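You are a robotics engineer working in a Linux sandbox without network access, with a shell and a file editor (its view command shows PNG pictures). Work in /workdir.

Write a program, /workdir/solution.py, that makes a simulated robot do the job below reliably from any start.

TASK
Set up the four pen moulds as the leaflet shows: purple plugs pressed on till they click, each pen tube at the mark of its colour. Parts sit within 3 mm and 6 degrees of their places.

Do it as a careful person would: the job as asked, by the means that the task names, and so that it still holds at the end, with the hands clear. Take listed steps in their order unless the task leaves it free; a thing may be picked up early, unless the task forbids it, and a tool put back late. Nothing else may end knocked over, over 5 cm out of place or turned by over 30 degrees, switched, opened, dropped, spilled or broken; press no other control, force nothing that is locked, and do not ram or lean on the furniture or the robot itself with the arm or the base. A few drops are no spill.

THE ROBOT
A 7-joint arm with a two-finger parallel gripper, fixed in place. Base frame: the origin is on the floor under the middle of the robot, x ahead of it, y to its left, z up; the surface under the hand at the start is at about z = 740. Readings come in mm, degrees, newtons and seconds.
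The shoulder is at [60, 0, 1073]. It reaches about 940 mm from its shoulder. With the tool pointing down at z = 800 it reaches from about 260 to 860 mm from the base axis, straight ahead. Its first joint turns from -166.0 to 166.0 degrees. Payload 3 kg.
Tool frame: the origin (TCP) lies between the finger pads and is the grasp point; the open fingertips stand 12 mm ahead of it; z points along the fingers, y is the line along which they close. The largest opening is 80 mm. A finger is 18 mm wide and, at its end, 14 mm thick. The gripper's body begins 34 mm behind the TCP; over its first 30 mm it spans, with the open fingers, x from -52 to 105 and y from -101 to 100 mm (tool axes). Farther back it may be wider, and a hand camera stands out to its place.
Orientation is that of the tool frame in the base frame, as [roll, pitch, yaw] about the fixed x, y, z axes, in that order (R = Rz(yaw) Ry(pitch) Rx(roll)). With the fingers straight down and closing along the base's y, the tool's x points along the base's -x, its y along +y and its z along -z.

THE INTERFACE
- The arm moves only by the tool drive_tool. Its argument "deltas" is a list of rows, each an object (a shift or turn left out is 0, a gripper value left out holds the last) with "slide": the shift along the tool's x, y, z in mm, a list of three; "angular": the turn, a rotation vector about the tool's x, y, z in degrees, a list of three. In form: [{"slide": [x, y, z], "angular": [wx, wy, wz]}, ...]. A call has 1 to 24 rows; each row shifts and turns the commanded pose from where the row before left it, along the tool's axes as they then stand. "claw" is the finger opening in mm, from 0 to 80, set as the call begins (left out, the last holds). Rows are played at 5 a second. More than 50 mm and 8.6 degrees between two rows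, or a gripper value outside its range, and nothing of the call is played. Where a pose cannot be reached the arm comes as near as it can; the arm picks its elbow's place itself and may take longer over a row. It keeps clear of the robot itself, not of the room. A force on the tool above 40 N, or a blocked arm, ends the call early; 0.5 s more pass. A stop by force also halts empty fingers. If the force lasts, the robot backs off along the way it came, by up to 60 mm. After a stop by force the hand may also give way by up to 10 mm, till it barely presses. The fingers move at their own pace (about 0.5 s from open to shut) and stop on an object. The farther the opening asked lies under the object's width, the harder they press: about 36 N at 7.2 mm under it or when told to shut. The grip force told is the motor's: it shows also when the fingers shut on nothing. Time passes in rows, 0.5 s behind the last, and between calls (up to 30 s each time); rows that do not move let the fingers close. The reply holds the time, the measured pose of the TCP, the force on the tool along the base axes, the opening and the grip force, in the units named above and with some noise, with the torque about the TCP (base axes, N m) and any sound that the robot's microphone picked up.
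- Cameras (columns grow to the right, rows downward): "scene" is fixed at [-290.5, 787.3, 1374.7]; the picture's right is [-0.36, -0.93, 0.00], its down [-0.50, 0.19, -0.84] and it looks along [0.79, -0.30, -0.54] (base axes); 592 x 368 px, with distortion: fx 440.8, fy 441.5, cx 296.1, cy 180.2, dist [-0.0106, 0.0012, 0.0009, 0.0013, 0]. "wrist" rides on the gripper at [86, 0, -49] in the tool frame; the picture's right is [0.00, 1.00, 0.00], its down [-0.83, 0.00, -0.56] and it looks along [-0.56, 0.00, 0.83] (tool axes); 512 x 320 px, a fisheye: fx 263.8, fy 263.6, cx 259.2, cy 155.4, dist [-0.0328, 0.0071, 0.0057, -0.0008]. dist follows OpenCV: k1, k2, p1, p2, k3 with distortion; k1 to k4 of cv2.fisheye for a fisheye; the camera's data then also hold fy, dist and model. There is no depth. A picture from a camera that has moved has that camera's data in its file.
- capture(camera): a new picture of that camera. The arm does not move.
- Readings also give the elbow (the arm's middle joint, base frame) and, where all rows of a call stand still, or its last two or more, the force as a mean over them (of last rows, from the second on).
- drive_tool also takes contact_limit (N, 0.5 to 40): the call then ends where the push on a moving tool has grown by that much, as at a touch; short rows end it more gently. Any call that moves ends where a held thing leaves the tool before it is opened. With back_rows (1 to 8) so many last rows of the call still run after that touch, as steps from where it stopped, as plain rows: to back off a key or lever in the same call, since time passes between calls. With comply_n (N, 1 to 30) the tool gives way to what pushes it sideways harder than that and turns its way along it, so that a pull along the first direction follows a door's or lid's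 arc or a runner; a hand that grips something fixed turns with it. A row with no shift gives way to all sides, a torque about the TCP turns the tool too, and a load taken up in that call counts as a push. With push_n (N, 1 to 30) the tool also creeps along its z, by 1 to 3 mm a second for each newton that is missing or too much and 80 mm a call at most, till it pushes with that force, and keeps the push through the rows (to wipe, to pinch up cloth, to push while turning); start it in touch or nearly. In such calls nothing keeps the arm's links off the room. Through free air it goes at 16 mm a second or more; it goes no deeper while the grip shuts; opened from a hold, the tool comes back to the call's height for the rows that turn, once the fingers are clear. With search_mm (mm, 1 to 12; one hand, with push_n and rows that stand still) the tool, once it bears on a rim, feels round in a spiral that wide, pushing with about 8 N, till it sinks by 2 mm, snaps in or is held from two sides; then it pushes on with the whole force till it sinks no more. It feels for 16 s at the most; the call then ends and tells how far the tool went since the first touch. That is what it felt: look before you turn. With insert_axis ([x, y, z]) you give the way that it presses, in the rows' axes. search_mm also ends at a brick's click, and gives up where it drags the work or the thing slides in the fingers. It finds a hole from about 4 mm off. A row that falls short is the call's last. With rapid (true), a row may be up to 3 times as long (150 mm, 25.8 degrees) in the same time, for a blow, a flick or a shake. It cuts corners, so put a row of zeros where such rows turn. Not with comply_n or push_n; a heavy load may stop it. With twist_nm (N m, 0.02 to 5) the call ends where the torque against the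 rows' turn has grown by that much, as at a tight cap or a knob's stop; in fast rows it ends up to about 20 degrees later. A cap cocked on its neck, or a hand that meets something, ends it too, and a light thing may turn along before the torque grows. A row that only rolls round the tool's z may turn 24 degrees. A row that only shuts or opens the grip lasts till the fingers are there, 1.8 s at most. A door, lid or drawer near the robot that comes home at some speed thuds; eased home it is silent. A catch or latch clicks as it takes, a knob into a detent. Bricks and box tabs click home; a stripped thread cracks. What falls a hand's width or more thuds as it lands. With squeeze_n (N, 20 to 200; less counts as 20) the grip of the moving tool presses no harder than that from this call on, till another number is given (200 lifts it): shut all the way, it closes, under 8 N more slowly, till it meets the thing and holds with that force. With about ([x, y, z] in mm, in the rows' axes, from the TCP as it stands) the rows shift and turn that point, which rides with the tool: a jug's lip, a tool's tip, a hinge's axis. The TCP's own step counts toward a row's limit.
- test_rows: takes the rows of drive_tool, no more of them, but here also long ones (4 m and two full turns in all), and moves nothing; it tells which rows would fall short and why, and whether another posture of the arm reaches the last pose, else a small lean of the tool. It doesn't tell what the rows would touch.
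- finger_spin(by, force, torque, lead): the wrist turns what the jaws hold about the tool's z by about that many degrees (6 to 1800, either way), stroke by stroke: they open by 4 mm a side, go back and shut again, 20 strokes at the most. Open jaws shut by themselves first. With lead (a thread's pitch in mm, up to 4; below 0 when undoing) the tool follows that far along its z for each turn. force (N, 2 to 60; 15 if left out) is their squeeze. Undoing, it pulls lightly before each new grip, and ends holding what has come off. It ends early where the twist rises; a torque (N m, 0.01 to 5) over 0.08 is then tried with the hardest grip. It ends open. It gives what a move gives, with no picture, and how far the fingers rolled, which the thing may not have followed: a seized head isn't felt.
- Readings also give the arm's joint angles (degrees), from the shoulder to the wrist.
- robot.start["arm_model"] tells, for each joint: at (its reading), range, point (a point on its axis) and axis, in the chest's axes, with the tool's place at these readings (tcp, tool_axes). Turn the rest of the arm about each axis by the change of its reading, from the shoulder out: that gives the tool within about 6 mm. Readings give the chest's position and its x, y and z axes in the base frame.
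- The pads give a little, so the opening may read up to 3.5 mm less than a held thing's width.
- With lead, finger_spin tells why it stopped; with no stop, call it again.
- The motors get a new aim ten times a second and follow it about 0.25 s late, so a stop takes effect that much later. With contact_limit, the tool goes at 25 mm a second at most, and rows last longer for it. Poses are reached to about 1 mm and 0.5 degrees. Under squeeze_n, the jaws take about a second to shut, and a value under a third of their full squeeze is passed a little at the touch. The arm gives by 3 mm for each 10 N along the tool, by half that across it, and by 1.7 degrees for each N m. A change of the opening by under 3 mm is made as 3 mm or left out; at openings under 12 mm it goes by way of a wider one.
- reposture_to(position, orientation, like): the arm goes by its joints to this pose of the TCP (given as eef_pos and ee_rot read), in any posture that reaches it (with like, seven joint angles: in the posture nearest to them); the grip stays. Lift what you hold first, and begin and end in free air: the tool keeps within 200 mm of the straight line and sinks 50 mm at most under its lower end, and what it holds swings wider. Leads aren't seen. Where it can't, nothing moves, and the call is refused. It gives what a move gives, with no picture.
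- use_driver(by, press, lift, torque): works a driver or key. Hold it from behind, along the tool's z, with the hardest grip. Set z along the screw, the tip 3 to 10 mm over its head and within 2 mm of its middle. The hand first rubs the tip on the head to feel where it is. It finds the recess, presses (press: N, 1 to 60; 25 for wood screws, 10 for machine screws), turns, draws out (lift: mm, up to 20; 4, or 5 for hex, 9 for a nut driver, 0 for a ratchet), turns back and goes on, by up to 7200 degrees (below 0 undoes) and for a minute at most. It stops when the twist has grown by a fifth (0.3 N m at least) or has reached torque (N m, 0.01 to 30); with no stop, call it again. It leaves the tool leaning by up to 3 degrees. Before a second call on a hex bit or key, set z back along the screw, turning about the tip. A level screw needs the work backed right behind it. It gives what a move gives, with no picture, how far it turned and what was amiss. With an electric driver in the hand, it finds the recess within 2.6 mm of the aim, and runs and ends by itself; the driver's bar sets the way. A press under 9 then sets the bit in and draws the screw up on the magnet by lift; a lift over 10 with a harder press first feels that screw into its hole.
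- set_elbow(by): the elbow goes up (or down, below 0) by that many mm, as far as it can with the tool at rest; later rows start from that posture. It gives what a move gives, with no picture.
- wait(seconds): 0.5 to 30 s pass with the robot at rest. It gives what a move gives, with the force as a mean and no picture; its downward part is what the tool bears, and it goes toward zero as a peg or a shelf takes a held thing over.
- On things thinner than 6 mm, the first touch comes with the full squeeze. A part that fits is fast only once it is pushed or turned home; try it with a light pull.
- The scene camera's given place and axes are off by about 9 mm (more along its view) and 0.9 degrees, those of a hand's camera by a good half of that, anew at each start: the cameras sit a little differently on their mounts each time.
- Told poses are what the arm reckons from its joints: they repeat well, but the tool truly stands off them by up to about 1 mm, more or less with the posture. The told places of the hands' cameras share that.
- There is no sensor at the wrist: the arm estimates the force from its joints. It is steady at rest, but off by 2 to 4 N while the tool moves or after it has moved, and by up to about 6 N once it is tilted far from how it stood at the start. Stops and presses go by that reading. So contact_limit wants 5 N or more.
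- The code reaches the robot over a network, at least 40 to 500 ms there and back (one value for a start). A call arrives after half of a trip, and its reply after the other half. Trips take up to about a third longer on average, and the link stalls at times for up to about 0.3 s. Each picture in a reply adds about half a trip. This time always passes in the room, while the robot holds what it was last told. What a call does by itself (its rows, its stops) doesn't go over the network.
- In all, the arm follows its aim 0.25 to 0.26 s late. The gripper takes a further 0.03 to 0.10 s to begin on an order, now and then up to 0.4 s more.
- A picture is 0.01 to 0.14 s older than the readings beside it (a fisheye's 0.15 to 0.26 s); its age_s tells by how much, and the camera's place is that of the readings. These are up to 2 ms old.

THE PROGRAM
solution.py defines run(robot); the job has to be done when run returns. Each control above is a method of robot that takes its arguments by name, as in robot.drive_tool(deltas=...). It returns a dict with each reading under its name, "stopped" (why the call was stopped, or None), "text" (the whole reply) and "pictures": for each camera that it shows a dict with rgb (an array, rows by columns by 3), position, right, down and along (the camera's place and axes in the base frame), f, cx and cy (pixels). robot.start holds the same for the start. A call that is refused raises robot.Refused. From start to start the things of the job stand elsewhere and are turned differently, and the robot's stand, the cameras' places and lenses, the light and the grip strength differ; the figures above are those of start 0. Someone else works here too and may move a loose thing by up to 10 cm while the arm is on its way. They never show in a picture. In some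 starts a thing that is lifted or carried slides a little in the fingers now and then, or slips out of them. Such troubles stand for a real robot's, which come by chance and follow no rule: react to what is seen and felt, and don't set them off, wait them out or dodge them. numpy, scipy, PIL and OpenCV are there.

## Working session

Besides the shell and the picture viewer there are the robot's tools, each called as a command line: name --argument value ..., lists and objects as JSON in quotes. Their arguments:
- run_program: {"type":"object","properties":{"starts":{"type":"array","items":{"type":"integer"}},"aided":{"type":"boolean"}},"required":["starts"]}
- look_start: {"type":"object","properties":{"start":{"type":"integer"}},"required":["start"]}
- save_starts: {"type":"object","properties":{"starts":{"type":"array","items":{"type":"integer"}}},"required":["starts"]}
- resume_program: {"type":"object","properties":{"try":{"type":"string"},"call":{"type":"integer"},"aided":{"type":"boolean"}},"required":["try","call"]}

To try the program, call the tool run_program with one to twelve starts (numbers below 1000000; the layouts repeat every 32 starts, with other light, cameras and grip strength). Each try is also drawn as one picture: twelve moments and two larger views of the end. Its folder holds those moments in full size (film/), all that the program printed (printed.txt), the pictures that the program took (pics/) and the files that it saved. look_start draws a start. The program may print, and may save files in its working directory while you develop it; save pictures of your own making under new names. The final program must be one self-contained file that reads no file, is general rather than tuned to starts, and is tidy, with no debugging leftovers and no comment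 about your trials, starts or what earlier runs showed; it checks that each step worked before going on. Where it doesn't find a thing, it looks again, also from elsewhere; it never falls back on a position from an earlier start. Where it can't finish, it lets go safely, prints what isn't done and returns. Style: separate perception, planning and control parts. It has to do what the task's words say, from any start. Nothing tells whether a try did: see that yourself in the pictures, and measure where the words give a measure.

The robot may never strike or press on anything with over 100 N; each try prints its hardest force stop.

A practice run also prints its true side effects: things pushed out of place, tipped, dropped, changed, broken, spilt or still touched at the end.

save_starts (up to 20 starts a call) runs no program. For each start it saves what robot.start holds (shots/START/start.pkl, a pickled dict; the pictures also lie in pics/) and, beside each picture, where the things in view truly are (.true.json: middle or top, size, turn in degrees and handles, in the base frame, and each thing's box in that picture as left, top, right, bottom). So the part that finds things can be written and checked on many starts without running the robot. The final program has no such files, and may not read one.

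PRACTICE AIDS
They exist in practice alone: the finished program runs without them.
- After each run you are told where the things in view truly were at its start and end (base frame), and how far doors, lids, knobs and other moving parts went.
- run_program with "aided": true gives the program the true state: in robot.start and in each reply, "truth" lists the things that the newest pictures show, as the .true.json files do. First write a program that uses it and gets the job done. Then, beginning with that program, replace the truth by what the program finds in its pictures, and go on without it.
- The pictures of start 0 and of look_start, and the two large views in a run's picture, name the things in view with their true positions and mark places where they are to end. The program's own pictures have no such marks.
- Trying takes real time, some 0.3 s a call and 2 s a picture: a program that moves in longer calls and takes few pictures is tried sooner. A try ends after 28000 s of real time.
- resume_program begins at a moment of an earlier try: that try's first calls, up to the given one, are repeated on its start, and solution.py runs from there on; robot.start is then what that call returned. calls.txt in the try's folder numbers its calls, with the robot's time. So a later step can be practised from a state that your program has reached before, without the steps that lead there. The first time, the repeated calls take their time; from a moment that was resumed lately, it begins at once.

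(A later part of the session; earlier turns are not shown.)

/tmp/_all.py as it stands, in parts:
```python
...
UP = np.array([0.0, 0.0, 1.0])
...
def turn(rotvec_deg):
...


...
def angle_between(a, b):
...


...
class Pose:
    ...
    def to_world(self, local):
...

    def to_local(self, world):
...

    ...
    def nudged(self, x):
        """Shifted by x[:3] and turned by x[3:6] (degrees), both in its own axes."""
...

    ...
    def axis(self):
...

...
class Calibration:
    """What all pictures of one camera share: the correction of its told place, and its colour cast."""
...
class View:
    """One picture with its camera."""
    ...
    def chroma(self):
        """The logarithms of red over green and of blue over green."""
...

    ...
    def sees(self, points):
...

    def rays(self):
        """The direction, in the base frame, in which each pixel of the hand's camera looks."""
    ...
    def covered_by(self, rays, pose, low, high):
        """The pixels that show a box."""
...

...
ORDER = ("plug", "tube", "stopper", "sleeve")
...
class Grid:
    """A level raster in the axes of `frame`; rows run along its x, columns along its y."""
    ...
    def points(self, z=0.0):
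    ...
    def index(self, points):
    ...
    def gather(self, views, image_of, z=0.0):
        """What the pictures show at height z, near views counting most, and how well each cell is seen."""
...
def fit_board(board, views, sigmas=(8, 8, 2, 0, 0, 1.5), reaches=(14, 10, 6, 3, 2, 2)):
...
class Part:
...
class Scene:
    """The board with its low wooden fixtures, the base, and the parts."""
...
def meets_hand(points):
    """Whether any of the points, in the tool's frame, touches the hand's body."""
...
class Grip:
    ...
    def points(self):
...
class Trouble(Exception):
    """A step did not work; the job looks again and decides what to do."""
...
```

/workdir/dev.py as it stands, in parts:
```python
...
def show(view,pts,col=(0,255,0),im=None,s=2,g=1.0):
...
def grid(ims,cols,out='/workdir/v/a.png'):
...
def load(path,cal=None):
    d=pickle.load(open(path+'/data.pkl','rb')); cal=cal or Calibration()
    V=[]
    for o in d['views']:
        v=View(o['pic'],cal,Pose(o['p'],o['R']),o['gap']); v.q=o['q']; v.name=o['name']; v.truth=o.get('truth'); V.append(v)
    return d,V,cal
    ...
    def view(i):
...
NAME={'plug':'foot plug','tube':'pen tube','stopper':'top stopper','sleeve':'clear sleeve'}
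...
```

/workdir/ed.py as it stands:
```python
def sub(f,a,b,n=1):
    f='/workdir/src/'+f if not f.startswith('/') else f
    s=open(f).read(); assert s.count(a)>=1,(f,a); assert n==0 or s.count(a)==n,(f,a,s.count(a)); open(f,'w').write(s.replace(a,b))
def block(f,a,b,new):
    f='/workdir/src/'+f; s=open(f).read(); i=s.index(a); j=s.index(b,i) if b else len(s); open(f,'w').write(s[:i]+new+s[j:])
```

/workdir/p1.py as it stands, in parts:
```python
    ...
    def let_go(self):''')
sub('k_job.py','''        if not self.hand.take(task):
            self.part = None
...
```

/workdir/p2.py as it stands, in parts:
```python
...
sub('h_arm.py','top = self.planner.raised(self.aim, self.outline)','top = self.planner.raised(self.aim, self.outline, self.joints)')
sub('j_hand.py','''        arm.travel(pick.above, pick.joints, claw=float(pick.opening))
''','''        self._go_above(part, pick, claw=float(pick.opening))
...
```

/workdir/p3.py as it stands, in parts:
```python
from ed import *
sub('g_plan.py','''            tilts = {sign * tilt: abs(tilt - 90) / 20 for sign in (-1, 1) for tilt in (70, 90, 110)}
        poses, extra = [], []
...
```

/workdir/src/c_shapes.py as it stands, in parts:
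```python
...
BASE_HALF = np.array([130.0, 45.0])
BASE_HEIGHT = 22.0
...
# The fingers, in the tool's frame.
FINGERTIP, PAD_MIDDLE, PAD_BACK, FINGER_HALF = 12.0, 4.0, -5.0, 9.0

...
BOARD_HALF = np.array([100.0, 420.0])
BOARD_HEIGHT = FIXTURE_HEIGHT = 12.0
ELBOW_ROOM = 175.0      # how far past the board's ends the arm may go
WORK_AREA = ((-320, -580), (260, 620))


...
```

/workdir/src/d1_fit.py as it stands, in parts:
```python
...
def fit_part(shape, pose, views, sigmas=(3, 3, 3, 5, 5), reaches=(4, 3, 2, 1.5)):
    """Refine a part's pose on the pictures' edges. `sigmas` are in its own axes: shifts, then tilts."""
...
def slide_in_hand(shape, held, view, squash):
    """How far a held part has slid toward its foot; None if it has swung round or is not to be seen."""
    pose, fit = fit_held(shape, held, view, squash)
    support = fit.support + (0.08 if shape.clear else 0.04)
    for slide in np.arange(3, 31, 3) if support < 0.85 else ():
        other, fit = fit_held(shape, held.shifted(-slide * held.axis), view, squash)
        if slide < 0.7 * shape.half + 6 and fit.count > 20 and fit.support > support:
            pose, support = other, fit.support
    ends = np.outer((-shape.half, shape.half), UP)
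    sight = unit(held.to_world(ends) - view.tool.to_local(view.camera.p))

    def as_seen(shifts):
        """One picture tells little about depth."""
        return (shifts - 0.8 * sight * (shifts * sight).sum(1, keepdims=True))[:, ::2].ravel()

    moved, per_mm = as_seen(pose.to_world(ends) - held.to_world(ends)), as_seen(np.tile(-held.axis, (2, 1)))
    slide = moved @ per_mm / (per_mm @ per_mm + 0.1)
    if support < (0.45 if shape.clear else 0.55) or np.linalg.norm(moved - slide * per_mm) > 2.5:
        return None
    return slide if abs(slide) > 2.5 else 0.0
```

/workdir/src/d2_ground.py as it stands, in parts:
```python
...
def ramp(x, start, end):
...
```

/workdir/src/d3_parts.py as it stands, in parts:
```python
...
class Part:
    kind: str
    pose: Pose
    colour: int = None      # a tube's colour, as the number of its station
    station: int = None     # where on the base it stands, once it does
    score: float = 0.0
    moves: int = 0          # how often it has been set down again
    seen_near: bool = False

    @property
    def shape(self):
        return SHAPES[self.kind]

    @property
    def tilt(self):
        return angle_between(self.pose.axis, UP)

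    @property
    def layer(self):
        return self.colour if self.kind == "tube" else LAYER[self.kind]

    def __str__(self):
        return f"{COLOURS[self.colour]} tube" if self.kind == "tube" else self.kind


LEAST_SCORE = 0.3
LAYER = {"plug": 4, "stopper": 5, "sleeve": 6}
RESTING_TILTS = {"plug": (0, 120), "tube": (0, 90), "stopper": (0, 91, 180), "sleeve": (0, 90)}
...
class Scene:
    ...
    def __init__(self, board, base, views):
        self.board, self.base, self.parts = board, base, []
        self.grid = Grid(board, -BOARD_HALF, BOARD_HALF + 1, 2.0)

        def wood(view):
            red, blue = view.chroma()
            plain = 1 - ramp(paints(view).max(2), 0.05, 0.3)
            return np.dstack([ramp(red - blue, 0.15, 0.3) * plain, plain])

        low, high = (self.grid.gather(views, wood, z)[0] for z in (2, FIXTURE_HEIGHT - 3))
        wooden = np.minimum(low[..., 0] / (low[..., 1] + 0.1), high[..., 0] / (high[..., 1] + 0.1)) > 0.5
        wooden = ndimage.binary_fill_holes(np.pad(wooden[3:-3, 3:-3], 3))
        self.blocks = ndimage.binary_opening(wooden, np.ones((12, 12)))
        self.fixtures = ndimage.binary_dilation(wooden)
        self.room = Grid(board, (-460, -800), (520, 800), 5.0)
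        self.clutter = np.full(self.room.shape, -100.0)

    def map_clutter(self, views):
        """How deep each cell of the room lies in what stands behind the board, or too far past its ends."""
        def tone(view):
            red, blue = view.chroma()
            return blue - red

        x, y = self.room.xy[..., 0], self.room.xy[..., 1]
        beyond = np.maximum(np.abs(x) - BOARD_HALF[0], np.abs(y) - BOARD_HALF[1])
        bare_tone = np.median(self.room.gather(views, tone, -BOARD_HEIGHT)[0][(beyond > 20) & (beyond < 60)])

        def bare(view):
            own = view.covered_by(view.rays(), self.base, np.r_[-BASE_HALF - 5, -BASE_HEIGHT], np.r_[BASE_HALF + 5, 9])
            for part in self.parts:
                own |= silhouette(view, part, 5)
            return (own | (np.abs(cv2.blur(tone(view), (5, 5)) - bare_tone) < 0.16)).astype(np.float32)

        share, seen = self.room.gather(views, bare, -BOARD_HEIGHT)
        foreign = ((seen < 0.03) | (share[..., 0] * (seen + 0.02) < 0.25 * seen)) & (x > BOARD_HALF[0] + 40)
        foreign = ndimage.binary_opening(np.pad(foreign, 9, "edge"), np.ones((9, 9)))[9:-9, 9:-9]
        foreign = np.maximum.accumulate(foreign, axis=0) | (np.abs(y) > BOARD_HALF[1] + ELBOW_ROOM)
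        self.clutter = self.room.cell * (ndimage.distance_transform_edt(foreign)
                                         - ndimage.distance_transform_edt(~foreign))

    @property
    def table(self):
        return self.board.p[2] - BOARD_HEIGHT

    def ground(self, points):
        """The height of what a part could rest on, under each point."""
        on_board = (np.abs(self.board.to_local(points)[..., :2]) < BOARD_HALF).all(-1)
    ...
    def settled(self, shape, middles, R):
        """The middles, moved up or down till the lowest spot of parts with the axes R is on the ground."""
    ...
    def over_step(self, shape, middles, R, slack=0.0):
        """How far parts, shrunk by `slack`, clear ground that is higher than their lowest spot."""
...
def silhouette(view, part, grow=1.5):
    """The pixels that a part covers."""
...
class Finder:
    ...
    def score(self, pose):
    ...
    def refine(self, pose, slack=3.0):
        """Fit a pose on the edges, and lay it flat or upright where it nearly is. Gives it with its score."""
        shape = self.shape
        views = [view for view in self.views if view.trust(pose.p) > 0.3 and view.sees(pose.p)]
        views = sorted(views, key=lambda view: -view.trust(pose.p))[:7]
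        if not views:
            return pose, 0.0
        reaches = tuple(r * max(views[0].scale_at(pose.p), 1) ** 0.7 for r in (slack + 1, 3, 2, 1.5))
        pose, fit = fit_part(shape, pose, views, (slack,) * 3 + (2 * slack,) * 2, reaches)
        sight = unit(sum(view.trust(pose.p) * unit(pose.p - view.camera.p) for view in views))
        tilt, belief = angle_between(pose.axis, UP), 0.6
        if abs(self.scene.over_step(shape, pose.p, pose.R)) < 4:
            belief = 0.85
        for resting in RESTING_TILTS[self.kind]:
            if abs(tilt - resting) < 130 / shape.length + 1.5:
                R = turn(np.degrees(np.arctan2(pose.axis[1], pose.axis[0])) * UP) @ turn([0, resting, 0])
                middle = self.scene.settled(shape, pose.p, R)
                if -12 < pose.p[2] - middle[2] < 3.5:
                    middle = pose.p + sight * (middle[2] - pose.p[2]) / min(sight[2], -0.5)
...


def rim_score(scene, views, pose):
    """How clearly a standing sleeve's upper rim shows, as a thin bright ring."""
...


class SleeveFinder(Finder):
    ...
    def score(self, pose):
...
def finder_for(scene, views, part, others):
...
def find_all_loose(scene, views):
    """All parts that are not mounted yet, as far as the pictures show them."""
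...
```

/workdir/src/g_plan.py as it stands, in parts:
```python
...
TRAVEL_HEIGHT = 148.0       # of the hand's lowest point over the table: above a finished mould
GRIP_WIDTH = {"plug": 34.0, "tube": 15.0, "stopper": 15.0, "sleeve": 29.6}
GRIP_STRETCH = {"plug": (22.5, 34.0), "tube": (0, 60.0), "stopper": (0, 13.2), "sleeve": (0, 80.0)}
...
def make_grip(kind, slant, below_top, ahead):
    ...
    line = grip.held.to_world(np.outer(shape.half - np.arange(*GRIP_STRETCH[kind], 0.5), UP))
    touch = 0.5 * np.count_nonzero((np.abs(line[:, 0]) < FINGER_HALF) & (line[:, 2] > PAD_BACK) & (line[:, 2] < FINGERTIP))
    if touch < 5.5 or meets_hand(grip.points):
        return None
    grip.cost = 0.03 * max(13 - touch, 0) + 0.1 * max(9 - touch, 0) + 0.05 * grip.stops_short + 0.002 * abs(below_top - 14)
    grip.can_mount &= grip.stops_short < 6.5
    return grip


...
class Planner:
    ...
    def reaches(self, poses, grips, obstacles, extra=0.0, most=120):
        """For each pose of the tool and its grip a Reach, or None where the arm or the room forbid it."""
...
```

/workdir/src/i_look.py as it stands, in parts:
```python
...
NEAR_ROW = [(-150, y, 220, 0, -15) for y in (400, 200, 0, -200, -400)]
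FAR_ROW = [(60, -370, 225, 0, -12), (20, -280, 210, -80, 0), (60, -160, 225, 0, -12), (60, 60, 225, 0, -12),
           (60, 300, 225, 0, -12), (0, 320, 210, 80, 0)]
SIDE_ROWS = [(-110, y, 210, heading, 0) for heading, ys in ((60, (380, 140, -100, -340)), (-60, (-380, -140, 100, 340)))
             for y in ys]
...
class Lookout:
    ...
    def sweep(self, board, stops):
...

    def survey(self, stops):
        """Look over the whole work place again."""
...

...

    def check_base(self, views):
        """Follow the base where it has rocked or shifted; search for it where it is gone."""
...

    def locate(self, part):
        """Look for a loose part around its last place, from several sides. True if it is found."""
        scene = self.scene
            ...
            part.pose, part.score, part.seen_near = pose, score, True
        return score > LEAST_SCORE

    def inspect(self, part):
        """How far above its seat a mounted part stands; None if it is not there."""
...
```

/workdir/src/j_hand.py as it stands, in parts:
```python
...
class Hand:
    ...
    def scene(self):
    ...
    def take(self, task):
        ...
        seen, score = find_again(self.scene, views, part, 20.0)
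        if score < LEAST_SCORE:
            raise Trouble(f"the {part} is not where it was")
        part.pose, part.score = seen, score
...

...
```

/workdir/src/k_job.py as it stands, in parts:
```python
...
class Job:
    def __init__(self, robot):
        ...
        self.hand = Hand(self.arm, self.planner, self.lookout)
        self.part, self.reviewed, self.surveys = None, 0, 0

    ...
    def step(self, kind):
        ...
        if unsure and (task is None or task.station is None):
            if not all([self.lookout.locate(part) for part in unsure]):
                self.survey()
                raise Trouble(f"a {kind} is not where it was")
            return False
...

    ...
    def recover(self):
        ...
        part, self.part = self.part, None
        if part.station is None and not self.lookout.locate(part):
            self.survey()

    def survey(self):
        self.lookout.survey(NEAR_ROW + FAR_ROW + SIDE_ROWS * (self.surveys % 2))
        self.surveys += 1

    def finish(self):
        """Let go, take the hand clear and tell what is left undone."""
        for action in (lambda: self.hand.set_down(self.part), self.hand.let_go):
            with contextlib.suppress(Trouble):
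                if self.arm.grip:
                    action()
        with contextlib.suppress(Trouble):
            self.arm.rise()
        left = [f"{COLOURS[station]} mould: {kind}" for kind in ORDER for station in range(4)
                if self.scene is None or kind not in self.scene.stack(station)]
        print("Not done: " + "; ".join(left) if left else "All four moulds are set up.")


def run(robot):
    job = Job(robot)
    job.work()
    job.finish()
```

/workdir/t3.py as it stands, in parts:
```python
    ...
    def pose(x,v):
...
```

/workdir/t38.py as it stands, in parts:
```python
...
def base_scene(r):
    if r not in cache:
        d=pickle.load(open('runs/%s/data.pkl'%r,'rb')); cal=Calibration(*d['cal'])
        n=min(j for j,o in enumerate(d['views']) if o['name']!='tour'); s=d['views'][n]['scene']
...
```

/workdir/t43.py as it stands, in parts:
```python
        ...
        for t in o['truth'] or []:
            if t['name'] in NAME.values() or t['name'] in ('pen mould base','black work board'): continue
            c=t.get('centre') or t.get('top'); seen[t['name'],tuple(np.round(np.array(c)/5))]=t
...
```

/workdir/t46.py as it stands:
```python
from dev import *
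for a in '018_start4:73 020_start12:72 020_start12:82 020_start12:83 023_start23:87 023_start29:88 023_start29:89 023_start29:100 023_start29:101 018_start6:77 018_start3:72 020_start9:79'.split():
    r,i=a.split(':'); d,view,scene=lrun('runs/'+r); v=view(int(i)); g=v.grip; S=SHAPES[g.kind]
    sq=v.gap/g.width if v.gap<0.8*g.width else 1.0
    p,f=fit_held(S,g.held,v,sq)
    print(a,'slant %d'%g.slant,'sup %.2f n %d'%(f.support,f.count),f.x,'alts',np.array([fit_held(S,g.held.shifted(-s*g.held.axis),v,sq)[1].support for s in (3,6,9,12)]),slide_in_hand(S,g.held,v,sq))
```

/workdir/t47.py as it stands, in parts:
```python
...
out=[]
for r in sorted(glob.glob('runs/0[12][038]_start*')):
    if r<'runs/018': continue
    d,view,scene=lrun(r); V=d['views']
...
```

View /workdir/v/c.png

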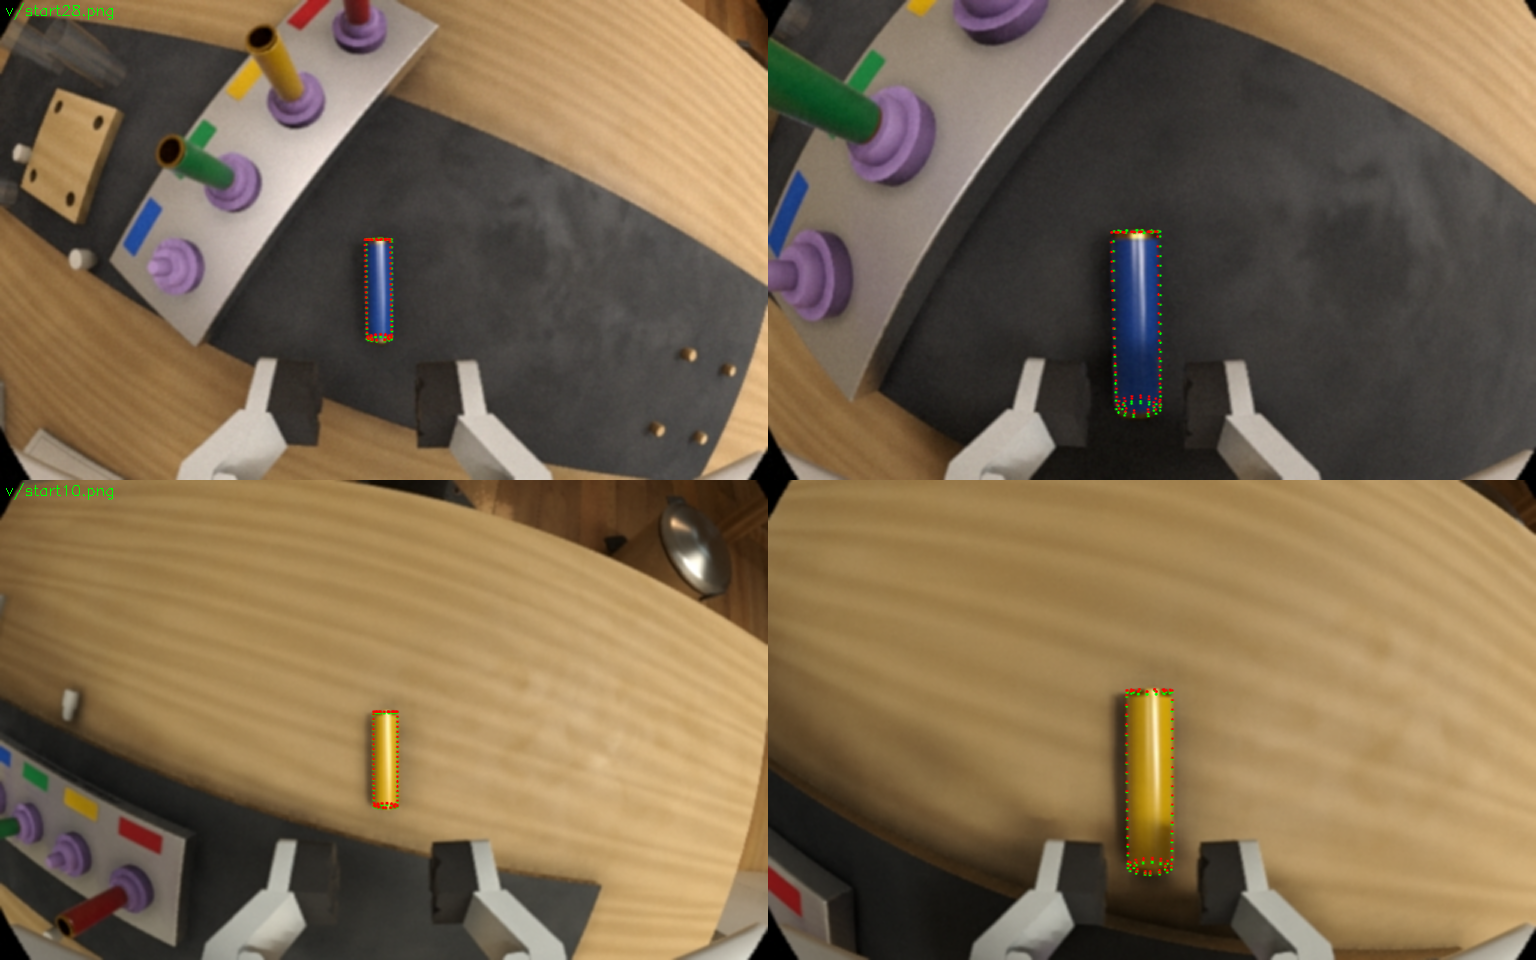

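```bash
cd /workdir; cat > p4.py <<'E'
from ed import *
block('d3_parts.py','        tilt, belief = angle_between(pose.axis, UP), 0.6','def rim_score','''        found = [(pose, fit, 0.85 if abs(self.scene.over_step(shape, pose.p, pose.R)) < 4 else 0.6)]
        for resting in RESTING_TILTS[self.kind]:
            R = turn(np.degrees(np.arctan2(pose.axis[1], pose.axis[0])) * UP) @ turn([0, resting, 0])
            middle = self.scene.settled(shape, pose.p, R)
            if angle_between(pose.axis, R[:, 2]) < 9 and -12 < pose.p[2] - middle[2] < 3.5:
                middle = pose.p + sight * (middle[2] - pose.p[2]) / min(sight[2], -0.5)
                sigmas = (0.3, 2, 2, 3, 0) if 0 < resting < 180 else (2, 2, 0.3, 0, 0)
                found.append((*fit_part(shape, Pose(middle, R), views, sigmas, reaches[-3:]), 1 - 0.1 * (resting == 180)))
        return max(((pose, self.score(pose) * (0.4 + fit.support) * belief) for pose, fit, belief in found),
                   key=lambda item: item[1])


''')
open('src/d3_parts.py','a').write('''

def shows(scene, view, part, pose):
    """Whether one picture on its own shows a loose part at a pose, by its colour or by its edges."""
    finder = finder_for(scene, [view], part, [other for other in scene.parts if other is not part])
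    return finder.score(pose) + fit_part(part.shape, pose, [view], (0.5, 0.5, 0.5, 1, 1), (2, 1.5))[1].support > 0.6
''')
sub('j_hand.py','''        if score < LEAST_SCORE:
            raise Trouble(f"the {part} is not where it was")''','''        if score < LEAST_SCORE / 2 or not shows(self.scene, views[-1], part, seen):
            raise Trouble(f"the {part} is not where it was")''')
sub('g_plan.py','''    touch = 0.5 * np.count_nonzero((np.abs(line[:, 0]) < FINGER_HALF) & (line[:, 2] > PAD_BACK) & (line[:, 2] < FINGERTIP))
    if touch < 5.5 or meets_hand(grip.points):
        return None
    grip.cost = 0.03 * max(13 - touch, 0) + 0.1 * max(9 - touch, 0) + 0.05 * grip.stops_short + 0.002 * abs(below_top - 14)
''','''    padded = line[(np.abs(line[:, 0]) < FINGER_HALF) & (line[:, 2] > PAD_BACK) & (line[:, 2] < FINGERTIP), 2]
    touch = 0.5 * len(padded)
    if touch < 5.5 or padded.min() > FINGERTIP - LEAST_BITE or meets_hand(grip.points):
        return None
    grip.cost = (0.03 * max(13 - touch, 0) + 0.1 * max(9 - touch, 0) + 0.05 * grip.stops_short
                 + 0.002 * abs(below_top - 14))
''')
sub('g_plan.py','GRIP_WIDTH = {','LEAST_BITE = 3.5            # how far the fingertips reach past a part\'s axis, so as not to squeeze it out\nGRIP_WIDTH = {')
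sub('d1_fit.py','if support < (0.45 if shape.clear else 0.55) or np.linalg.norm(moved - slide * per_mm) > 2.5:','if support < 0.42 or np.linalg.norm(moved - slide * per_mm) > 3.5:')
sub('c_shapes.py','FINGERTIP, PAD_MIDDLE, PAD_BACK, FINGER_HALF = 12.0, 4.0, -5.0, 9.0','FINGERTIP, PAD_BACK, FINGER_HALF = 12.0, -5.0, 9.0')
E
python3 p4.py; python3 t48.py 023_start28:74 023_start10:66 | grep -v free; python3 t46.py; grep -n "TASK\|TROUBLE\|STOCK\|again" runs/023_start26/log.txt | sed -n '1p;22,36p' | cut -c1-160; cat t12.py | head -30
```

```text
023_start28:74 [621.0, 74.0, 760.0] 90
   [-1.24  0.64 -1.1 ] tilt 89 0.78 -> [-0.66  0.36 -0.98] tilt 90.0 raw 0.82 total 0.89 False
   [-0.24  1.64 21.3 ] tilt 0 0.70 -> [ 1.34  1.28 21.29] tilt 0.0 raw 0.68 total 0.62 False
   [ 8.77  4.62 21.3 ] tilt 0 0.70 -> [10.54  5.07 21.18] tilt 0.0 raw 0.71 total 0.65 False
   [-0.24  1.64 -1.2 ] tilt 89 0.65 -> [-1.04  0.26 -5.41] tilt 78.0 raw 0.80 total 0.50 False
   [14.77  4.61 -1.2 ] tilt 89 0.59 -> [14.53  6.24 -1.16] tilt 90.0 raw 0.59 total 0.50 False
   [-21.25  -4.32  -1.2 ] tilt 89 0.33 -> [-22.01  -5.73  -1.22] tilt 90.0 raw 0.34 total 0.24 False
023_start10:66 [320.0, 460.0, 748.0] 90
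   [-0.34 -0.17 -1.48] tilt 89 0.76 -> [-0.57 -0.43 -1.47] tilt 90.0 raw 0.75 total 0.84 False
   [ 3.9   9.73 21.16] tilt 0 0.79 -> [ 6.15 11.36 21.09] tilt 0.0 raw 0.72 total 0.53 False
   [-2.47 -0.87 -1.34] tilt 89 0.80 -> [-0.57 -0.43 -1.48] tilt 90.0 raw 0.75 total 0.84 False
   [ 8.14 18.22 21.16] tilt 0 0.72 -> [11.01 19.88 21.13] tilt 0.0 raw 0.59 total 0.40 False
   [ 3.9   9.73 -1.34] tilt 89 0.62 -> [ 4.67  8.57 -1.44] tilt 90.0 raw 0.56 total 0.47 False
   [ -6.71 -22.09  21.16] tilt 0 0.32 -> [ -6.52 -19.81  21.15] tilt 0.0 raw 0.19 total 0.17 False
018_start4:73 slant 0 sup 0.49 n 28 [ 0.38  0.16  1.38 -0.1  -0.18] alts [0.54 0.37 0.32 0.32] 0.0
020_start12:72 slant 0 sup 0.49 n 27 [ 0.    0.16 -0.09 -0.1   0.06] alts [0.48 0.37 0.35 0.29] 0.0
020_start12:82 slant 67 sup 0.97 n 36 [-1.94 -0.07 -4.56  4.91 -0.23] alts [0.85 0.85 0.85 0.88] 0.0
020_start12:83 slant 67 sup 0.84 n 43 [-1.7   0.04 -3.64  5.24 -0.14] alts [0.59 0.46 0.5  0.63] 0.0
023_start23:87 slant 0 sup 0.50 n 28 [-0.72  0.13  0.16  1.21 -0.16] alts [0.5  0.28 0.3  0.39] 0.0
023_start29:88 slant 67 sup 0.43 n 16 [-0.12  0.09  0.23 -0.13  0.01] alts [0.24 0.46 0.44 0.37] 0.0
023_start29:89 slant 67 sup 0.43 n 16 [-0.45  0.04 -0.04  0.28 -0.02] alts [0.43 0.55 0.59 0.31] 0.0
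023_start29:100 slant 90 sup 0.65 n 26 [-0.96  0.09  1.98  1.42  0.03] alts [0.61 0.15 0.15 0.21] -2.7738562866507537
023_start29:101 slant 90 sup 0.72 n 26 [-0.09  0.13  0.04  0.78  0.14] alts [0.75 0.32 0.22 0.28] 0.0
018_start6:77 slant 90 sup 0.90 n 26 [-0.76  0.1   0.58  1.15 -0.21] alts [0.91 0.16 0.21 0.25] 0.0
018_start3:72 slant 0 sup 0.74 n 29 [-0.89  0.17 -1.38  0.97 -0.09] alts [0.71 0.91 0.07 0.2 ] 0.0
020_start9:79 slant -15 sup 0.89 n 39 [ 0.48  0.43 -2.23 -0.56  0.07] alts [0.87 0.48 0.46 0.31] 0.0
8:   84 c58 STOCK v10 pl0.87 pl0.87 pl0.82 pl0.78 tu0.73 tu1.07 tu1.03 tu1.02 st0.98 st0.96 st0.75 st0.66 sl1.15 sl1.14 sl0.75 sl0.72
141:  529 c300    again v66 red tube 1.10 [-0.2  0.6 -0.2] tilt 90 err [-0.7  0.1 -0.6] tilt 90
161:  592 c336 TASK stopper tilt 0 at [ -79. -243.] r624 -> 0 slant 0 lean 0/0 cost 0.1+0.2+-0.0 open 25
162:  604 c342    again v76 stopper 1.00 [ 0.6 -0.3  0.1] tilt 0 err [ 0.4 -1.3  0.4] tilt 0
174:  635 c361 TASK stopper tilt 0 at [ 139. -212.] r805 -> 1 slant 0 lean 0/0 cost 0.1+0.0+-0.0 open 25
175:  648 c367    again v81 stopper 0.97 [-0.1  0.5 -0.1] tilt 0 err [-0.8 -0.4  0.4] tilt 0
181:  661 c373 TROUBLE the part has slipped out of the fingers
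182:  674 c382    again v84 stopper 0.34 [100.5  35.6  -4.6] tilt 91 err [159.6 -97.8 -16.2] tilt 0
183:  674 c382 TASK stopper tilt 0 at [  94. -412.] r863 -> 1 slant -15 lean 15/15 cost 0.2+0.2+0.0 open 25
184:  688 c388    again v86 stopper 0.88 [ 0.1  0.2 -0.3] tilt 0 err [-0.5 -0.2  0.3] tilt 0
197:  725 c411 TASK sleeve tilt 0 at [ -17. -283.] r698 -> None slant 0 lean 0/0 cost 0.0+0.0+0.0 open 39
198:  741 c420    again v92 stopper 1.09 [-0.2  0.  -0.1] tilt 0 err [-0.1 -0.3  0.4] tilt 0
199:  741 c420 TASK sleeve tilt 0 at [ -17. -283.] r698 -> None slant 0 lean 0/0 cost 0.0+0.0+0.0 open 39
200:  754 c426    again v94 sleeve 1.43 [-0.2 -0.1  0.1] tilt 0 err [-0.  -0.7 -0.1] tilt 0
205:  794 c444    again v97 sleeve 1.23 [ 0.1 -0.5 -1.7] tilt 0 err [-0.1  0.1 -0.3] tilt 0
206:  794 c444 TASK stopper tilt 0 at [ -21. -331.] r722 -> 2 slant 0 lean 0/0 cost 0.1+0.4+-0.0 open 25
from dev import *
NAME={'plug':'foot plug','tube':'pen tube','stopper':'top stopper','sleeve':'clear sleeve'}
for n in map(int,sys.argv[1:]) if sys.argv[1:] else sorted(RUNS):
    d,V,B,M=lcal(n); t=time.time(); V=V[:11]; M.p[2]+=0.7
    sc=Scene(M,B,V); T=d['start']['truth']; out=[]
    for kind,col,cnt in [('plug',None,4)]+[('tube',k,1) for k in range(4)]+[('stopper',None,4),('sleeve',None,4)]:
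        F=find_loose(sc,V,kind,col,cnt+1,sc.parts); sc.parts+=F[:cnt]
        o=''
        for i,p in enumerate(F):
            tt=min((x for x in T if x['name']==NAME[kind]),key=lambda x:np.linalg.norm(x['centre']-p.pose.p)); e=np.linalg.norm(tt['centre']-p.pose.p); dt=abs(p.tilt-tt['tilt'])
            o+=(' |' if i==cnt else ' ')+'%.2f'%p.score+('' if e<2.5 and dt<5 else '(e%.0f t%.0f/%d)'%(e,p.tilt,tt['tilt']))
        if kind in ("sleeve","stopper"): out.append(kind[:2]+o)
    print(n,'%.0fs'%(time.time()-t),' '.join(out),flush=True)
    pickle.dump([(p.kind,p.colour,p.pose.p,p.pose.R) for p in sc.parts],open(f'/tmp/parts{n}.pkl','wb'))
```

```bash
cd /workdir; grep -h -A3 "TROUBLE" runs/0{18,20,23}_*/log.txt | grep again | awk '{for(i=1;i<=NF;i++) if($i ~ /^[01]\.[0-9][0-9]$/){print $i, $0; break}}' | sort -n | cut -c1-140 | head -24; grep -h STOCK runs/0{18,20,23}_*/log.txt | grep "v10 \|v9 \|v11 " | tr ' ' '\n' | grep "^[a-z][a-z][01]\." | sort -t. -k1.3,1.3n -k2n | head -12 | tr '\n' ' '
```

```text
0.00   391 c238    again v51 blue tube 0.00 [-0.8 -0.5  0.1] tilt 0 err [-80.1 -55.4  -0.7] tilt 0
0.00   393 c235    again v51 yellow tube 0.00 [-0.5  0.4  0.1] tilt 0 err [-54.5  22.7  -0.1] tilt 0
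0.00   983 c484    again v104 stopper 0.00 [0.4 1.2 0. ] tilt 91 err [ -50.5 -271.  -104.3] tilt 4
0.14   945 c521    again v110 sleeve 0.14 [ 85.8 116.2 -15.6] tilt 81 err [ 33.9 -52.4 -27.2] tilt 0
0.24   735 c461    again v101 sleeve 0.24 [ -68.4 -107.6  -25. ] tilt 90 err [  6.   27.  -24.8] tilt 0
0.30  1022 c531    again v116 stopper 0.30 [ 4.9  5.3 -7.9] tilt 14 err [ 3.5  6.6 -7.8] tilt 0
0.34   674 c382    again v84 stopper 0.34 [100.5  35.6  -4.6] tilt 91 err [159.6 -97.8 -16.2] tilt 0
0.44   845 c517    again v112 sleeve 0.44 [-0.   0.7 -1.1] tilt 94 err [-0.1  1.  -1.7] tilt 90
0.56   860 c494    again v106 stopper 0.56 [ 0.  -0.   0.4] tilt 91 err [-0.5 -1.1  1.2] tilt 91
0.58   904 c516    again v111 stopper 0.58 [0.4 0.4 0.3] tilt 91 err [-0.2 -0.7  1.2] tilt 91
0.63  1723 c903    again v226 sleeve 0.63 [ 0.5 -0.5 -0.4] tilt 90 err [-0.1  0.4 -0.5] tilt 90
0.64   347 c232    again v51 blue tube 0.64 [-1.2 -1.3  0.2] tilt 0 err [-0.  -1.  -0.5] tilt 0
0.64   591 c353    again v81 blue tube 0.64 [ 8.5  3.7 22.5] tilt 0 err [ 9.7  4.7 21.3] tilt 90
0.64  1912 c1011    again v262 sleeve 0.64 [-0.4  0.5 -0.5] tilt 90 err [-0.2  0.2 -0.6] tilt 90
0.65  1083 c648    again v146 sleeve 0.65 [0.3 0.6 0. ] tilt 90 err [-0.4  0.3 -1.1] tilt 90
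0.65  1532 c794    again v190 sleeve 0.65 [ 0.4 -0.5 -0.6] tilt 90 err [-0.1  0.2 -0.6] tilt 90
0.65  1646 c860    again v212 sleeve 0.65 [ 0.8 -1.5 -0.7] tilt 90 err [-0.3  0.3 -0.5] tilt 90
0.65  2030 c1077    again v284 sleeve 0.65 [ 0.9 -1.3 -0.5] tilt 90 err [-0.1  0.4 -0.6] tilt 90
0.66  1837 c969    again v248 sleeve 0.66 [0.1 0.2 0.4] tilt 90 err [-0.6  1.3  0.2] tilt 90
0.68  1459 c752    again v176 sleeve 0.68 [ 0.2 -0.4  0.2] tilt 90 err [-0.9  1.4  0.3] tilt 90
0.69  2104 c1119    again v298 sleeve 0.69 [ 0.4 -0.8 -0.4] tilt 90 err [-0.2  0.3 -0.4] tilt 90
0.71  1151 c590    again v136 sleeve 0.71 [-0.7 -0.1 -0.3] tilt 90 err [0.6 0.2 0.7] tilt 90
0.73  1183 c728    again v196 stopper 0.73 [-8.8  1.2 -0.2] tilt 91 err [-1.8  0.4  0.3] tilt 91
0.74  1114 c664    again v147 sleeve 0.74 [ 0.4 -0.   0.2] tilt 90 err [-0.2 -0.9 -0.1] tilt 90
tu0.33 tu0.38 tu0.45 tu0.45 tu0.50 tu0.52 tu0.52 sl0.56 tu0.56 tu0.56 sl0.57 st0.59 
```

```bash
cd /workdir; cat > p5.py <<'E'
from ed import *
sub('d3_parts.py','LEAST_SCORE = 0.3\n','LEAST_SCORE, SURE_SCORE = 0.3, 0.45\n')
block('i_look.py','    def survey(self, stops):','    def check_base','''    def survey(self):
        """Look over the whole work place again."""
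        views = self.sweep(self.scene.board, NEAR_ROW + FAR_ROW)
        self.scene.board = fit_board(self.scene.board, views, (3, 3, 0, 0, 0, 0.5), (6, 3, 2))[0]
        self.check_base(views)
        self._take_stock(views)

    def _take_stock(self, views):
        """Find all loose parts; where one is missing or unclear, look from the sides as well."""
        scene = self.scene
        mounted = [part for part in scene.parts if part.station is not None]
        loose = find_all_loose(scene, views)
        if len(mounted) + sum(part.score > SURE_SCORE for part in loose) < 4 * len(ORDER):
            scene.parts = mounted + loose
            scene.map_clutter(views)
            views = views + self.sweep(scene.board, SIDE_ROWS)
            loose = find_all_loose(scene, views)
        scene.parts = mounted + loose
        scene.map_clutter(views)

''')
sub('i_look.py','''from several sides. True if it is found."""''','''from several sides. Gives the score of what is found."""''')
sub('i_look.py','''        return score > LEAST_SCORE

''','''        return score

''')
sub('k_job.py','self.part, self.reviewed, self.surveys = None, 0, 0','self.part, self.reviewed = None, 0')
sub('k_job.py','''            if not all([self.lookout.locate(part) for part in unsure]):
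                self.survey()''','''            if min([self.lookout.locate(part) for part in unsure]) < LEAST_SCORE:
                self.lookout.survey()''')
sub('k_job.py','''            self.survey()
            raise Trouble(f"no''','''            self.lookout.survey()
            raise Trouble(f"no''')
block('k_job.py','        if part.station is None and not self.lookout.locate(part):','    def finish','''        if part.station is None and self.lookout.locate(part) < SURE_SCORE:
            self.lookout.survey()

''')
E
python3 p5.py; cat > t49.py <<'E'
from dev import *
import collections
for r in sorted(glob.glob('runs/0[12][038]_start*'),key=lambda r:int(r.split('start')[1])):
    if r<'runs/018': continue
    d=pickle.load(open(r+'/data.pkl','rb')); V=d['views']; B=Pose(*V[-1]['scene']['board']); seen={}
    for o in V:
        for t in o['truth'] or []:
            if t['name'] not in NAME.values() and t['name']!='pen mould base': seen[t['name']]=t
    print(r[5:],'hd %.0f'%B.heading,B.p[:2].round(),'; '.join('%s %s %s yaw %.0f'%(k[:8],B.to_local(np.array(t['centre']))[:2].round(),t['size'],(t['yaw']-B.heading+90)%180-90) for k,t in sorted(seen.items())).replace('.0',''))
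E
python3 t49.py
```

```text
020_start1 hd -1 [ 606. -148.] 
020_start2 hd -0 [556. -42.] 
018_start3 hd 44 [591. 346.] 
018_start4 hd 45 [492. 440.] 
018_start5 hd 0 [606.   8.] 
018_start6 hd 45 [459. 469.] 
018_start7 hd 0 [606.   9.] black wo [-0. -1.] [840, 200, 24] yaw 90; leaflet [396.  -0.] [420, 193, 265] yaw 87; mould sh [ 383. -426.] [310, 200, 20] yaw 90; oak boar [383. 424.] [310, 200, 22] yaw 90
020_start9 hd 0 [ 551. -201.] 
020_start10 hd 45 [599. 398.] 
023_start10 hd 45 [600. 398.] 
018_start11 hd 45 [504. 441.] 
020_start12 hd 45 [529. 399.] 
023_start13 hd 45 [458. 469.] 
020_start13 hd 45 [458. 469.] 
020_start14 hd 46 [612. 393.] 
020_start15 hd 45 [564. 363.] 
020_start16 hd -0 [606. -43.] 
020_start17 hd 0 [656. -92.] 
020_start18 hd 43 [601. 390.] 
020_start20 hd 46 [527. 467.] black wo [ 0. -1.] [840, 200, 24] yaw -90; mould sh [ 380. -429.] [310, 200, 20] yaw 89; oak boar [391. 421.] [310, 200, 22] yaw 89
023_start21 hd 0 [556.   8.] 
023_start22 hd -0 [ 613. -167.] 
023_start23 hd -0 [ 606. -142.] 
023_start24 hd 0 [606. -43.] 
023_start26 hd -0 [606. -93.] 
023_start27 hd 44 [617. 311.] 
023_start28 hd -0 [601.   7.] 
023_start29 hd -1 [613. -39.] 
023_start31 hd -0 [606.   7.] black wo [0. 1.] [840, 200, 24] yaw -90; leaflet [301.   8.] [420, 193, 265] yaw -85; mould sh [ 383. -424.] [310, 200, 20] yaw -90; oak boar [383. 426.] [310, 200, 22] yaw -90
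```

```bash
cd /workdir; cat > t50.py <<'E'
from dev import *
ims=[]
for r in sys.argv[1:]:
    d=pickle.load(open('runs/%s/data.pkl'%r,'rb')); cal=Calibration(*d['cal'])
    n=min(j for j,o in enumerate(d['views']) if o['name']!='tour'); s=d['views'][n]['scene']
    views=[View(o['pic'],cal,Pose(o['p'],o['R']),o['gap']) for o in d['views'][:n-8]]
    sc=Scene(Pose(*s['board']),Pose(*s['base']),views); sc.parts=[Part(k,Pose(p,R),c,st,1) for k,c,st,p,R in s['parts']]; sc.map_clutter(views)
    g=Grid(sc.board,(60,-640),(520,640),2.0); im=g.gather(views,lambda v:v.rgb,-12)[0]
    im=np.clip(im[...,::-1]*1.2,0,255).astype('uint8').copy(); m=(sc.clutter[sc.room.index(g.points())]>0).astype('uint8')
    cv2.drawContours(im,cv2.findContours(m,cv2.RETR_LIST,cv2.CHAIN_APPROX_NONE)[0],-1,(0,0,255),1)
    im=im[::-1,::-1].copy(); cv2.putText(im,r[4:],(5,222),0,.5,(0,255,255),1); ims.append(im)
grid(ims,2)
E
python3 t50.py 020_start2 023_start31 018_start7 020_start20 023_start10 020_start1 023_start24 018_start3 020_start17 023_start29
```

```text
(no output)
```

View /workdir/v/a.png

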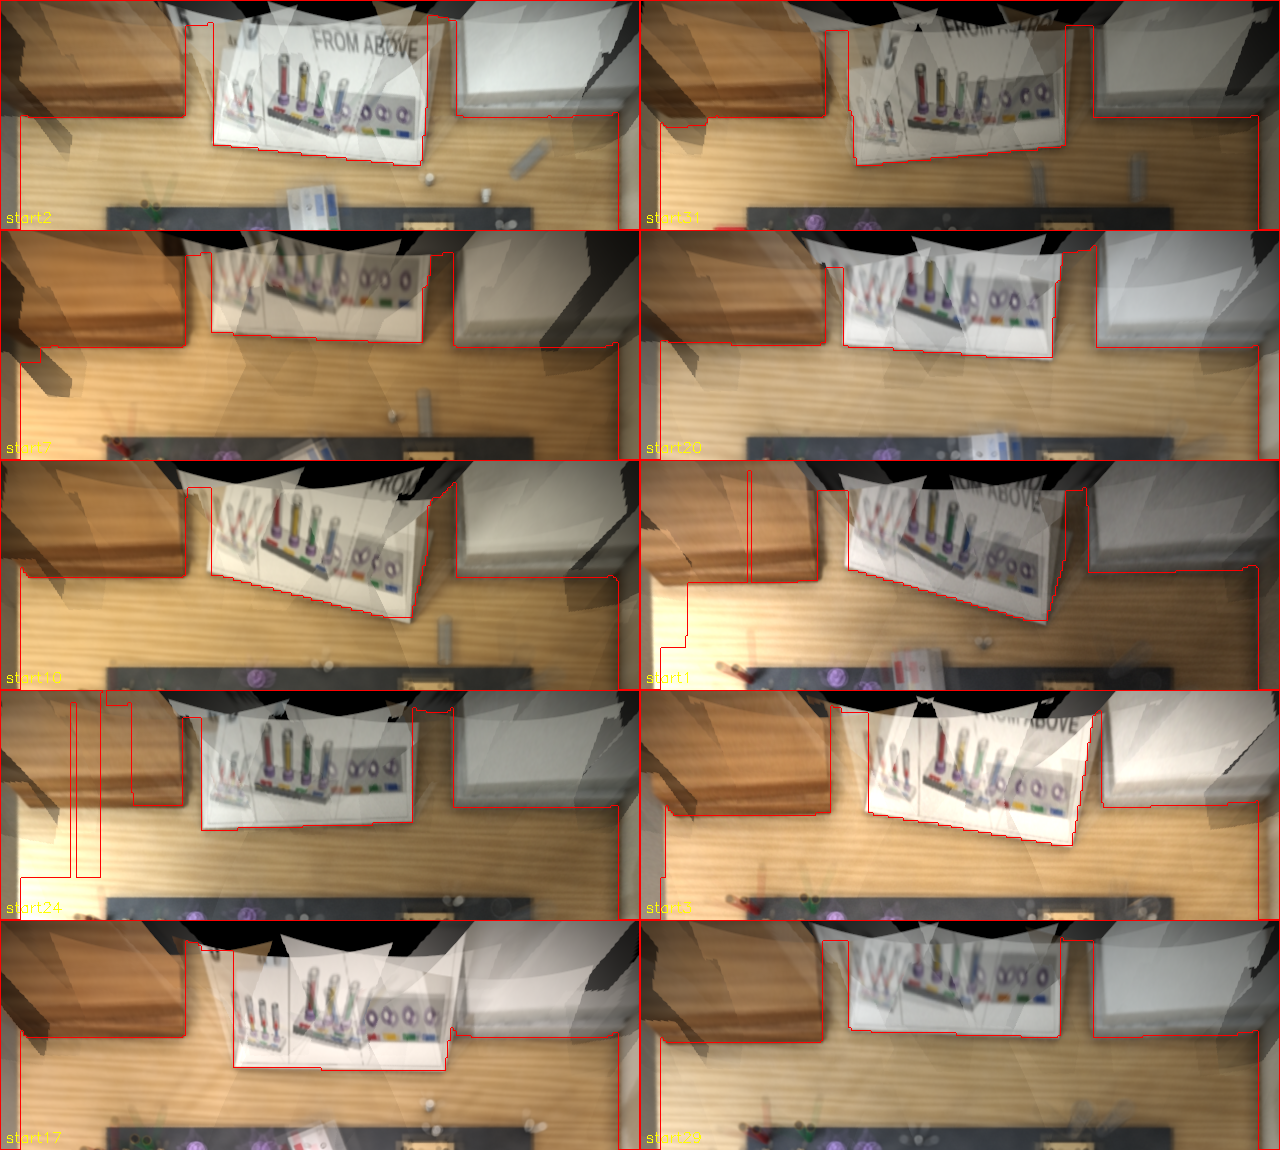

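```bash
cd /workdir; cat > p6.py <<'E'
from ed import *
sub('c_shapes.py','''WORK_AREA = ((-320, -580), (260, 620))
''','''WORK_AREA = ((-320, -580), (300, 620))

# Behind the board the leaflet stands, leaning back, between flat piles of stock.
LEAFLET_HALF, LEAFLET_HEIGHT, LEAFLET_SLOPE, PILE_HEIGHT = 210.0, 265.0, 2.0, 45.0
''')
block('d3_parts.py','        self.room = Grid(board, (-460, -800)','    @property\n    def table','''        self.room = Grid(board, (-460, -800), (520, 800), 5.0)
        self.clutter = np.zeros(self.room.shape, np.float32)

    def map_clutter(self, views):
        """For each cell of the room, the height of what stands there behind the board."""
        def tone(view):
            red, blue = view.chroma()
            return blue - red

        x, y = self.room.xy[..., 0], self.room.xy[..., 1]
        beyond = np.maximum(np.abs(x) - BOARD_HALF[0], np.abs(y) - BOARD_HALF[1])
        bare_tone = np.median(self.room.gather(views, tone, -BOARD_HEIGHT)[0][(beyond > 20) & (beyond < 60)])

        def bare(view):
            own = view.covered_by(view.rays(), self.base, np.r_[-BASE_HALF - 5, -BASE_HEIGHT], np.r_[BASE_HALF + 5, 9])
            for part in self.parts:
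                own |= silhouette(view, part, 5)
            glare = (view.rgb[..., 0] > 235) & (tone(view) < 0.3 * bare_tone)
            return (own | glare | (np.abs(cv2.blur(tone(view), (5, 5)) - bare_tone) < 0.16)).astype(np.float32)

        share, seen = self.room.gather(views, bare, -BOARD_HEIGHT)
        foreign = ((seen < 0.03) | (share[..., 0] * (seen + 0.02) < 0.25 * seen)) & (x > BOARD_HALF[0] + 20)
        foot, match = find_leaflet(self.room, foreign)
        depth, aside = np.moveaxis(foot.to_local(self.room.points())[..., :2], -1, 0) + np.array([7, 0])[:, None, None]
        piles = ndimage.binary_opening(np.pad(foreign, 9, "edge"), np.ones((9, 9)))[9:-9, 9:-9]
        piles = ndimage.binary_dilation(np.maximum.accumulate(piles, axis=0))
        height = np.where((depth > 0) & (np.abs(aside) < LEAFLET_HALF + 8),
                          np.minimum(LEAFLET_SLOPE * depth, LEAFLET_HEIGHT),
                          piles * (PILE_HEIGHT if match > 0.5 else LEAFLET_HEIGHT))
        self.clutter = (self.table + height).astype(np.float32) * (height > 0)

''')
open('src/d2_ground.py','a').write('''

def find_leaflet(grid, foreign):
    """The pose of the leaflet's foot and how well it fits: the best place for an edge of its width in a map of
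    what is not bare table."""
    offsets, best = np.moveaxis(np.mgrid[-50:51, -50:51], 0, -1) * grid.cell, (None, -np.inf)
    for heading in np.arange(-30, 31, 1.0):
        depth, aside = np.moveaxis(offsets @ turn(heading * UP)[:2, :2], -1, 0)
        inside = ramp(depth, -3, 3) * ramp(np.abs(aside) - LEAFLET_HALF, 3, -3) * (depth < 50)
        around = (1 - inside) * (np.abs(depth - 15) < 35) * (np.abs(aside) < LEAFLET_HALF + 20)
        score = cv2.filter2D(foreign.astype(np.float32), -1, inside / inside.sum() - around / around.sum())
        cell = np.unravel_index(np.where(np.abs(grid.xy[..., 1]) < 200, score, -1).argmax(), score.shape)
        if score[cell] > best[1]:
            best = (grid.frame.nudged(np.r_[grid.xy[cell], 0, 0, 0, heading]), score[cell])
    return best
''')
E
python3 p6.py; cat > t50.py <<'E'
from dev import *
ims=[];ov=[]
_f=find_leaflet; got={}
def find_leaflet(*a):
    got['f']=_f(*a); return got['f']
import dev; dev.find_leaflet=find_leaflet
for r in sys.argv[1:]:
    d=pickle.load(open('runs/%s/data.pkl'%r,'rb')); cal=Calibration(*d['cal'])
    n=min(j for j,o in enumerate(d['views']) if o['name']!='tour'); s=d['views'][n]['scene']
    views=[View(o['pic'],cal,Pose(o['p'],o['R']),o['gap']) for o in d['views'][:n-8]]
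    sc=Scene(Pose(*s['board']),Pose(*s['base']),views); sc.parts=[Part(k,Pose(p,R),c,st,1) for k,c,st,p,R in s['parts']]; sc.map_clutter(views)
    foot,m=got['f']; print(r,sc.board.to_local(foot.p)[:2],'%.0f'%(foot.heading-sc.board.heading),'%.2f'%m)
    g=Grid(sc.board,(60,-640),(520,640),3.0); im=g.gather(views,lambda v:v.rgb,-12)[0]
    im=np.clip(im[...,::-1]*1.2,0,255).astype('uint8').copy(); H=sc.clutter[sc.room.index(g.points())]
    for lv,c in ((1,(0,0,255)),(sc.table+60,(0,255,0))): cv2.drawContours(im,cv2.findContours((H>lv).astype('uint8'),cv2.RETR_LIST,cv2.CHAIN_APPROX_NONE)[0],-1,c,1)
    im=im[::-1,::-1].copy(); cv2.putText(im,r[4:],(5,148),0,.5,(0,255,255),1); ims.append(im)
    t=np.linspace(0,1,40)[:,None]; A,B,C,D=[np.array(x) for x in ((0,-210,-12),(0,210,-12),(132.5,210,253),(132.5,-210,253))]
    pts=foot.to_world(np.vstack([a+t*(b-a) for a,b in ((A,B),(B,C),(C,D),(D,A))]))
    if len(ov)<6: ov+=[show(v,pts,s=1) for v in views[5:11] if v.sees(pts).sum()>30][:3]
grid(ims,3); grid(ov,3,'v/b.png')
E
python3 t50.py $(ls runs | grep "^018\|^020\|^023" | grep -v "020_start1[03]")
```

```text
018_start11 [230. -30.] -1 0.93
018_start3 [235. -20.] -10 0.92
018_start4 [295.   5.] -4 0.94
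018_start5 [255. -10.] -11 0.94
018_start6 [280. -40.] 3 0.93
018_start7 [300.   5.] -3 0.93
020_start1 [245.  30.] -16 0.94
020_start12 [205.   0.] 13 0.93
020_start14 [270. -25.] 8 0.90
020_start15 [235.  45.] -12 0.93
020_start16 [210.  10.] -14 0.94
020_start17 [220. -40.] -1 0.91
020_start18 [215.  15.] -3 0.94
020_start2 [205.   5.] -6 0.94
020_start20 [270.  25.] -4 0.95
020_start9 [205.  30.] 6 0.93
023_start10 [240.  25.] -14 0.94
023_start13 [195.  -5.] 2 0.90
023_start21 [250. -20.] 8 0.90
023_start22 [270.  15.] 6 0.94
023_start23 [190. -25.] 1 0.94
023_start24 [245.  25.] 2 0.93
023_start26 [225.  20.] 4 0.93
023_start27 [235.  20.] -7 0.93
023_start28 [260.  10.] 10 0.93
023_start29 [290.  10.] -2 0.92
023_start31 [205.  -5.] 5 0.93
```

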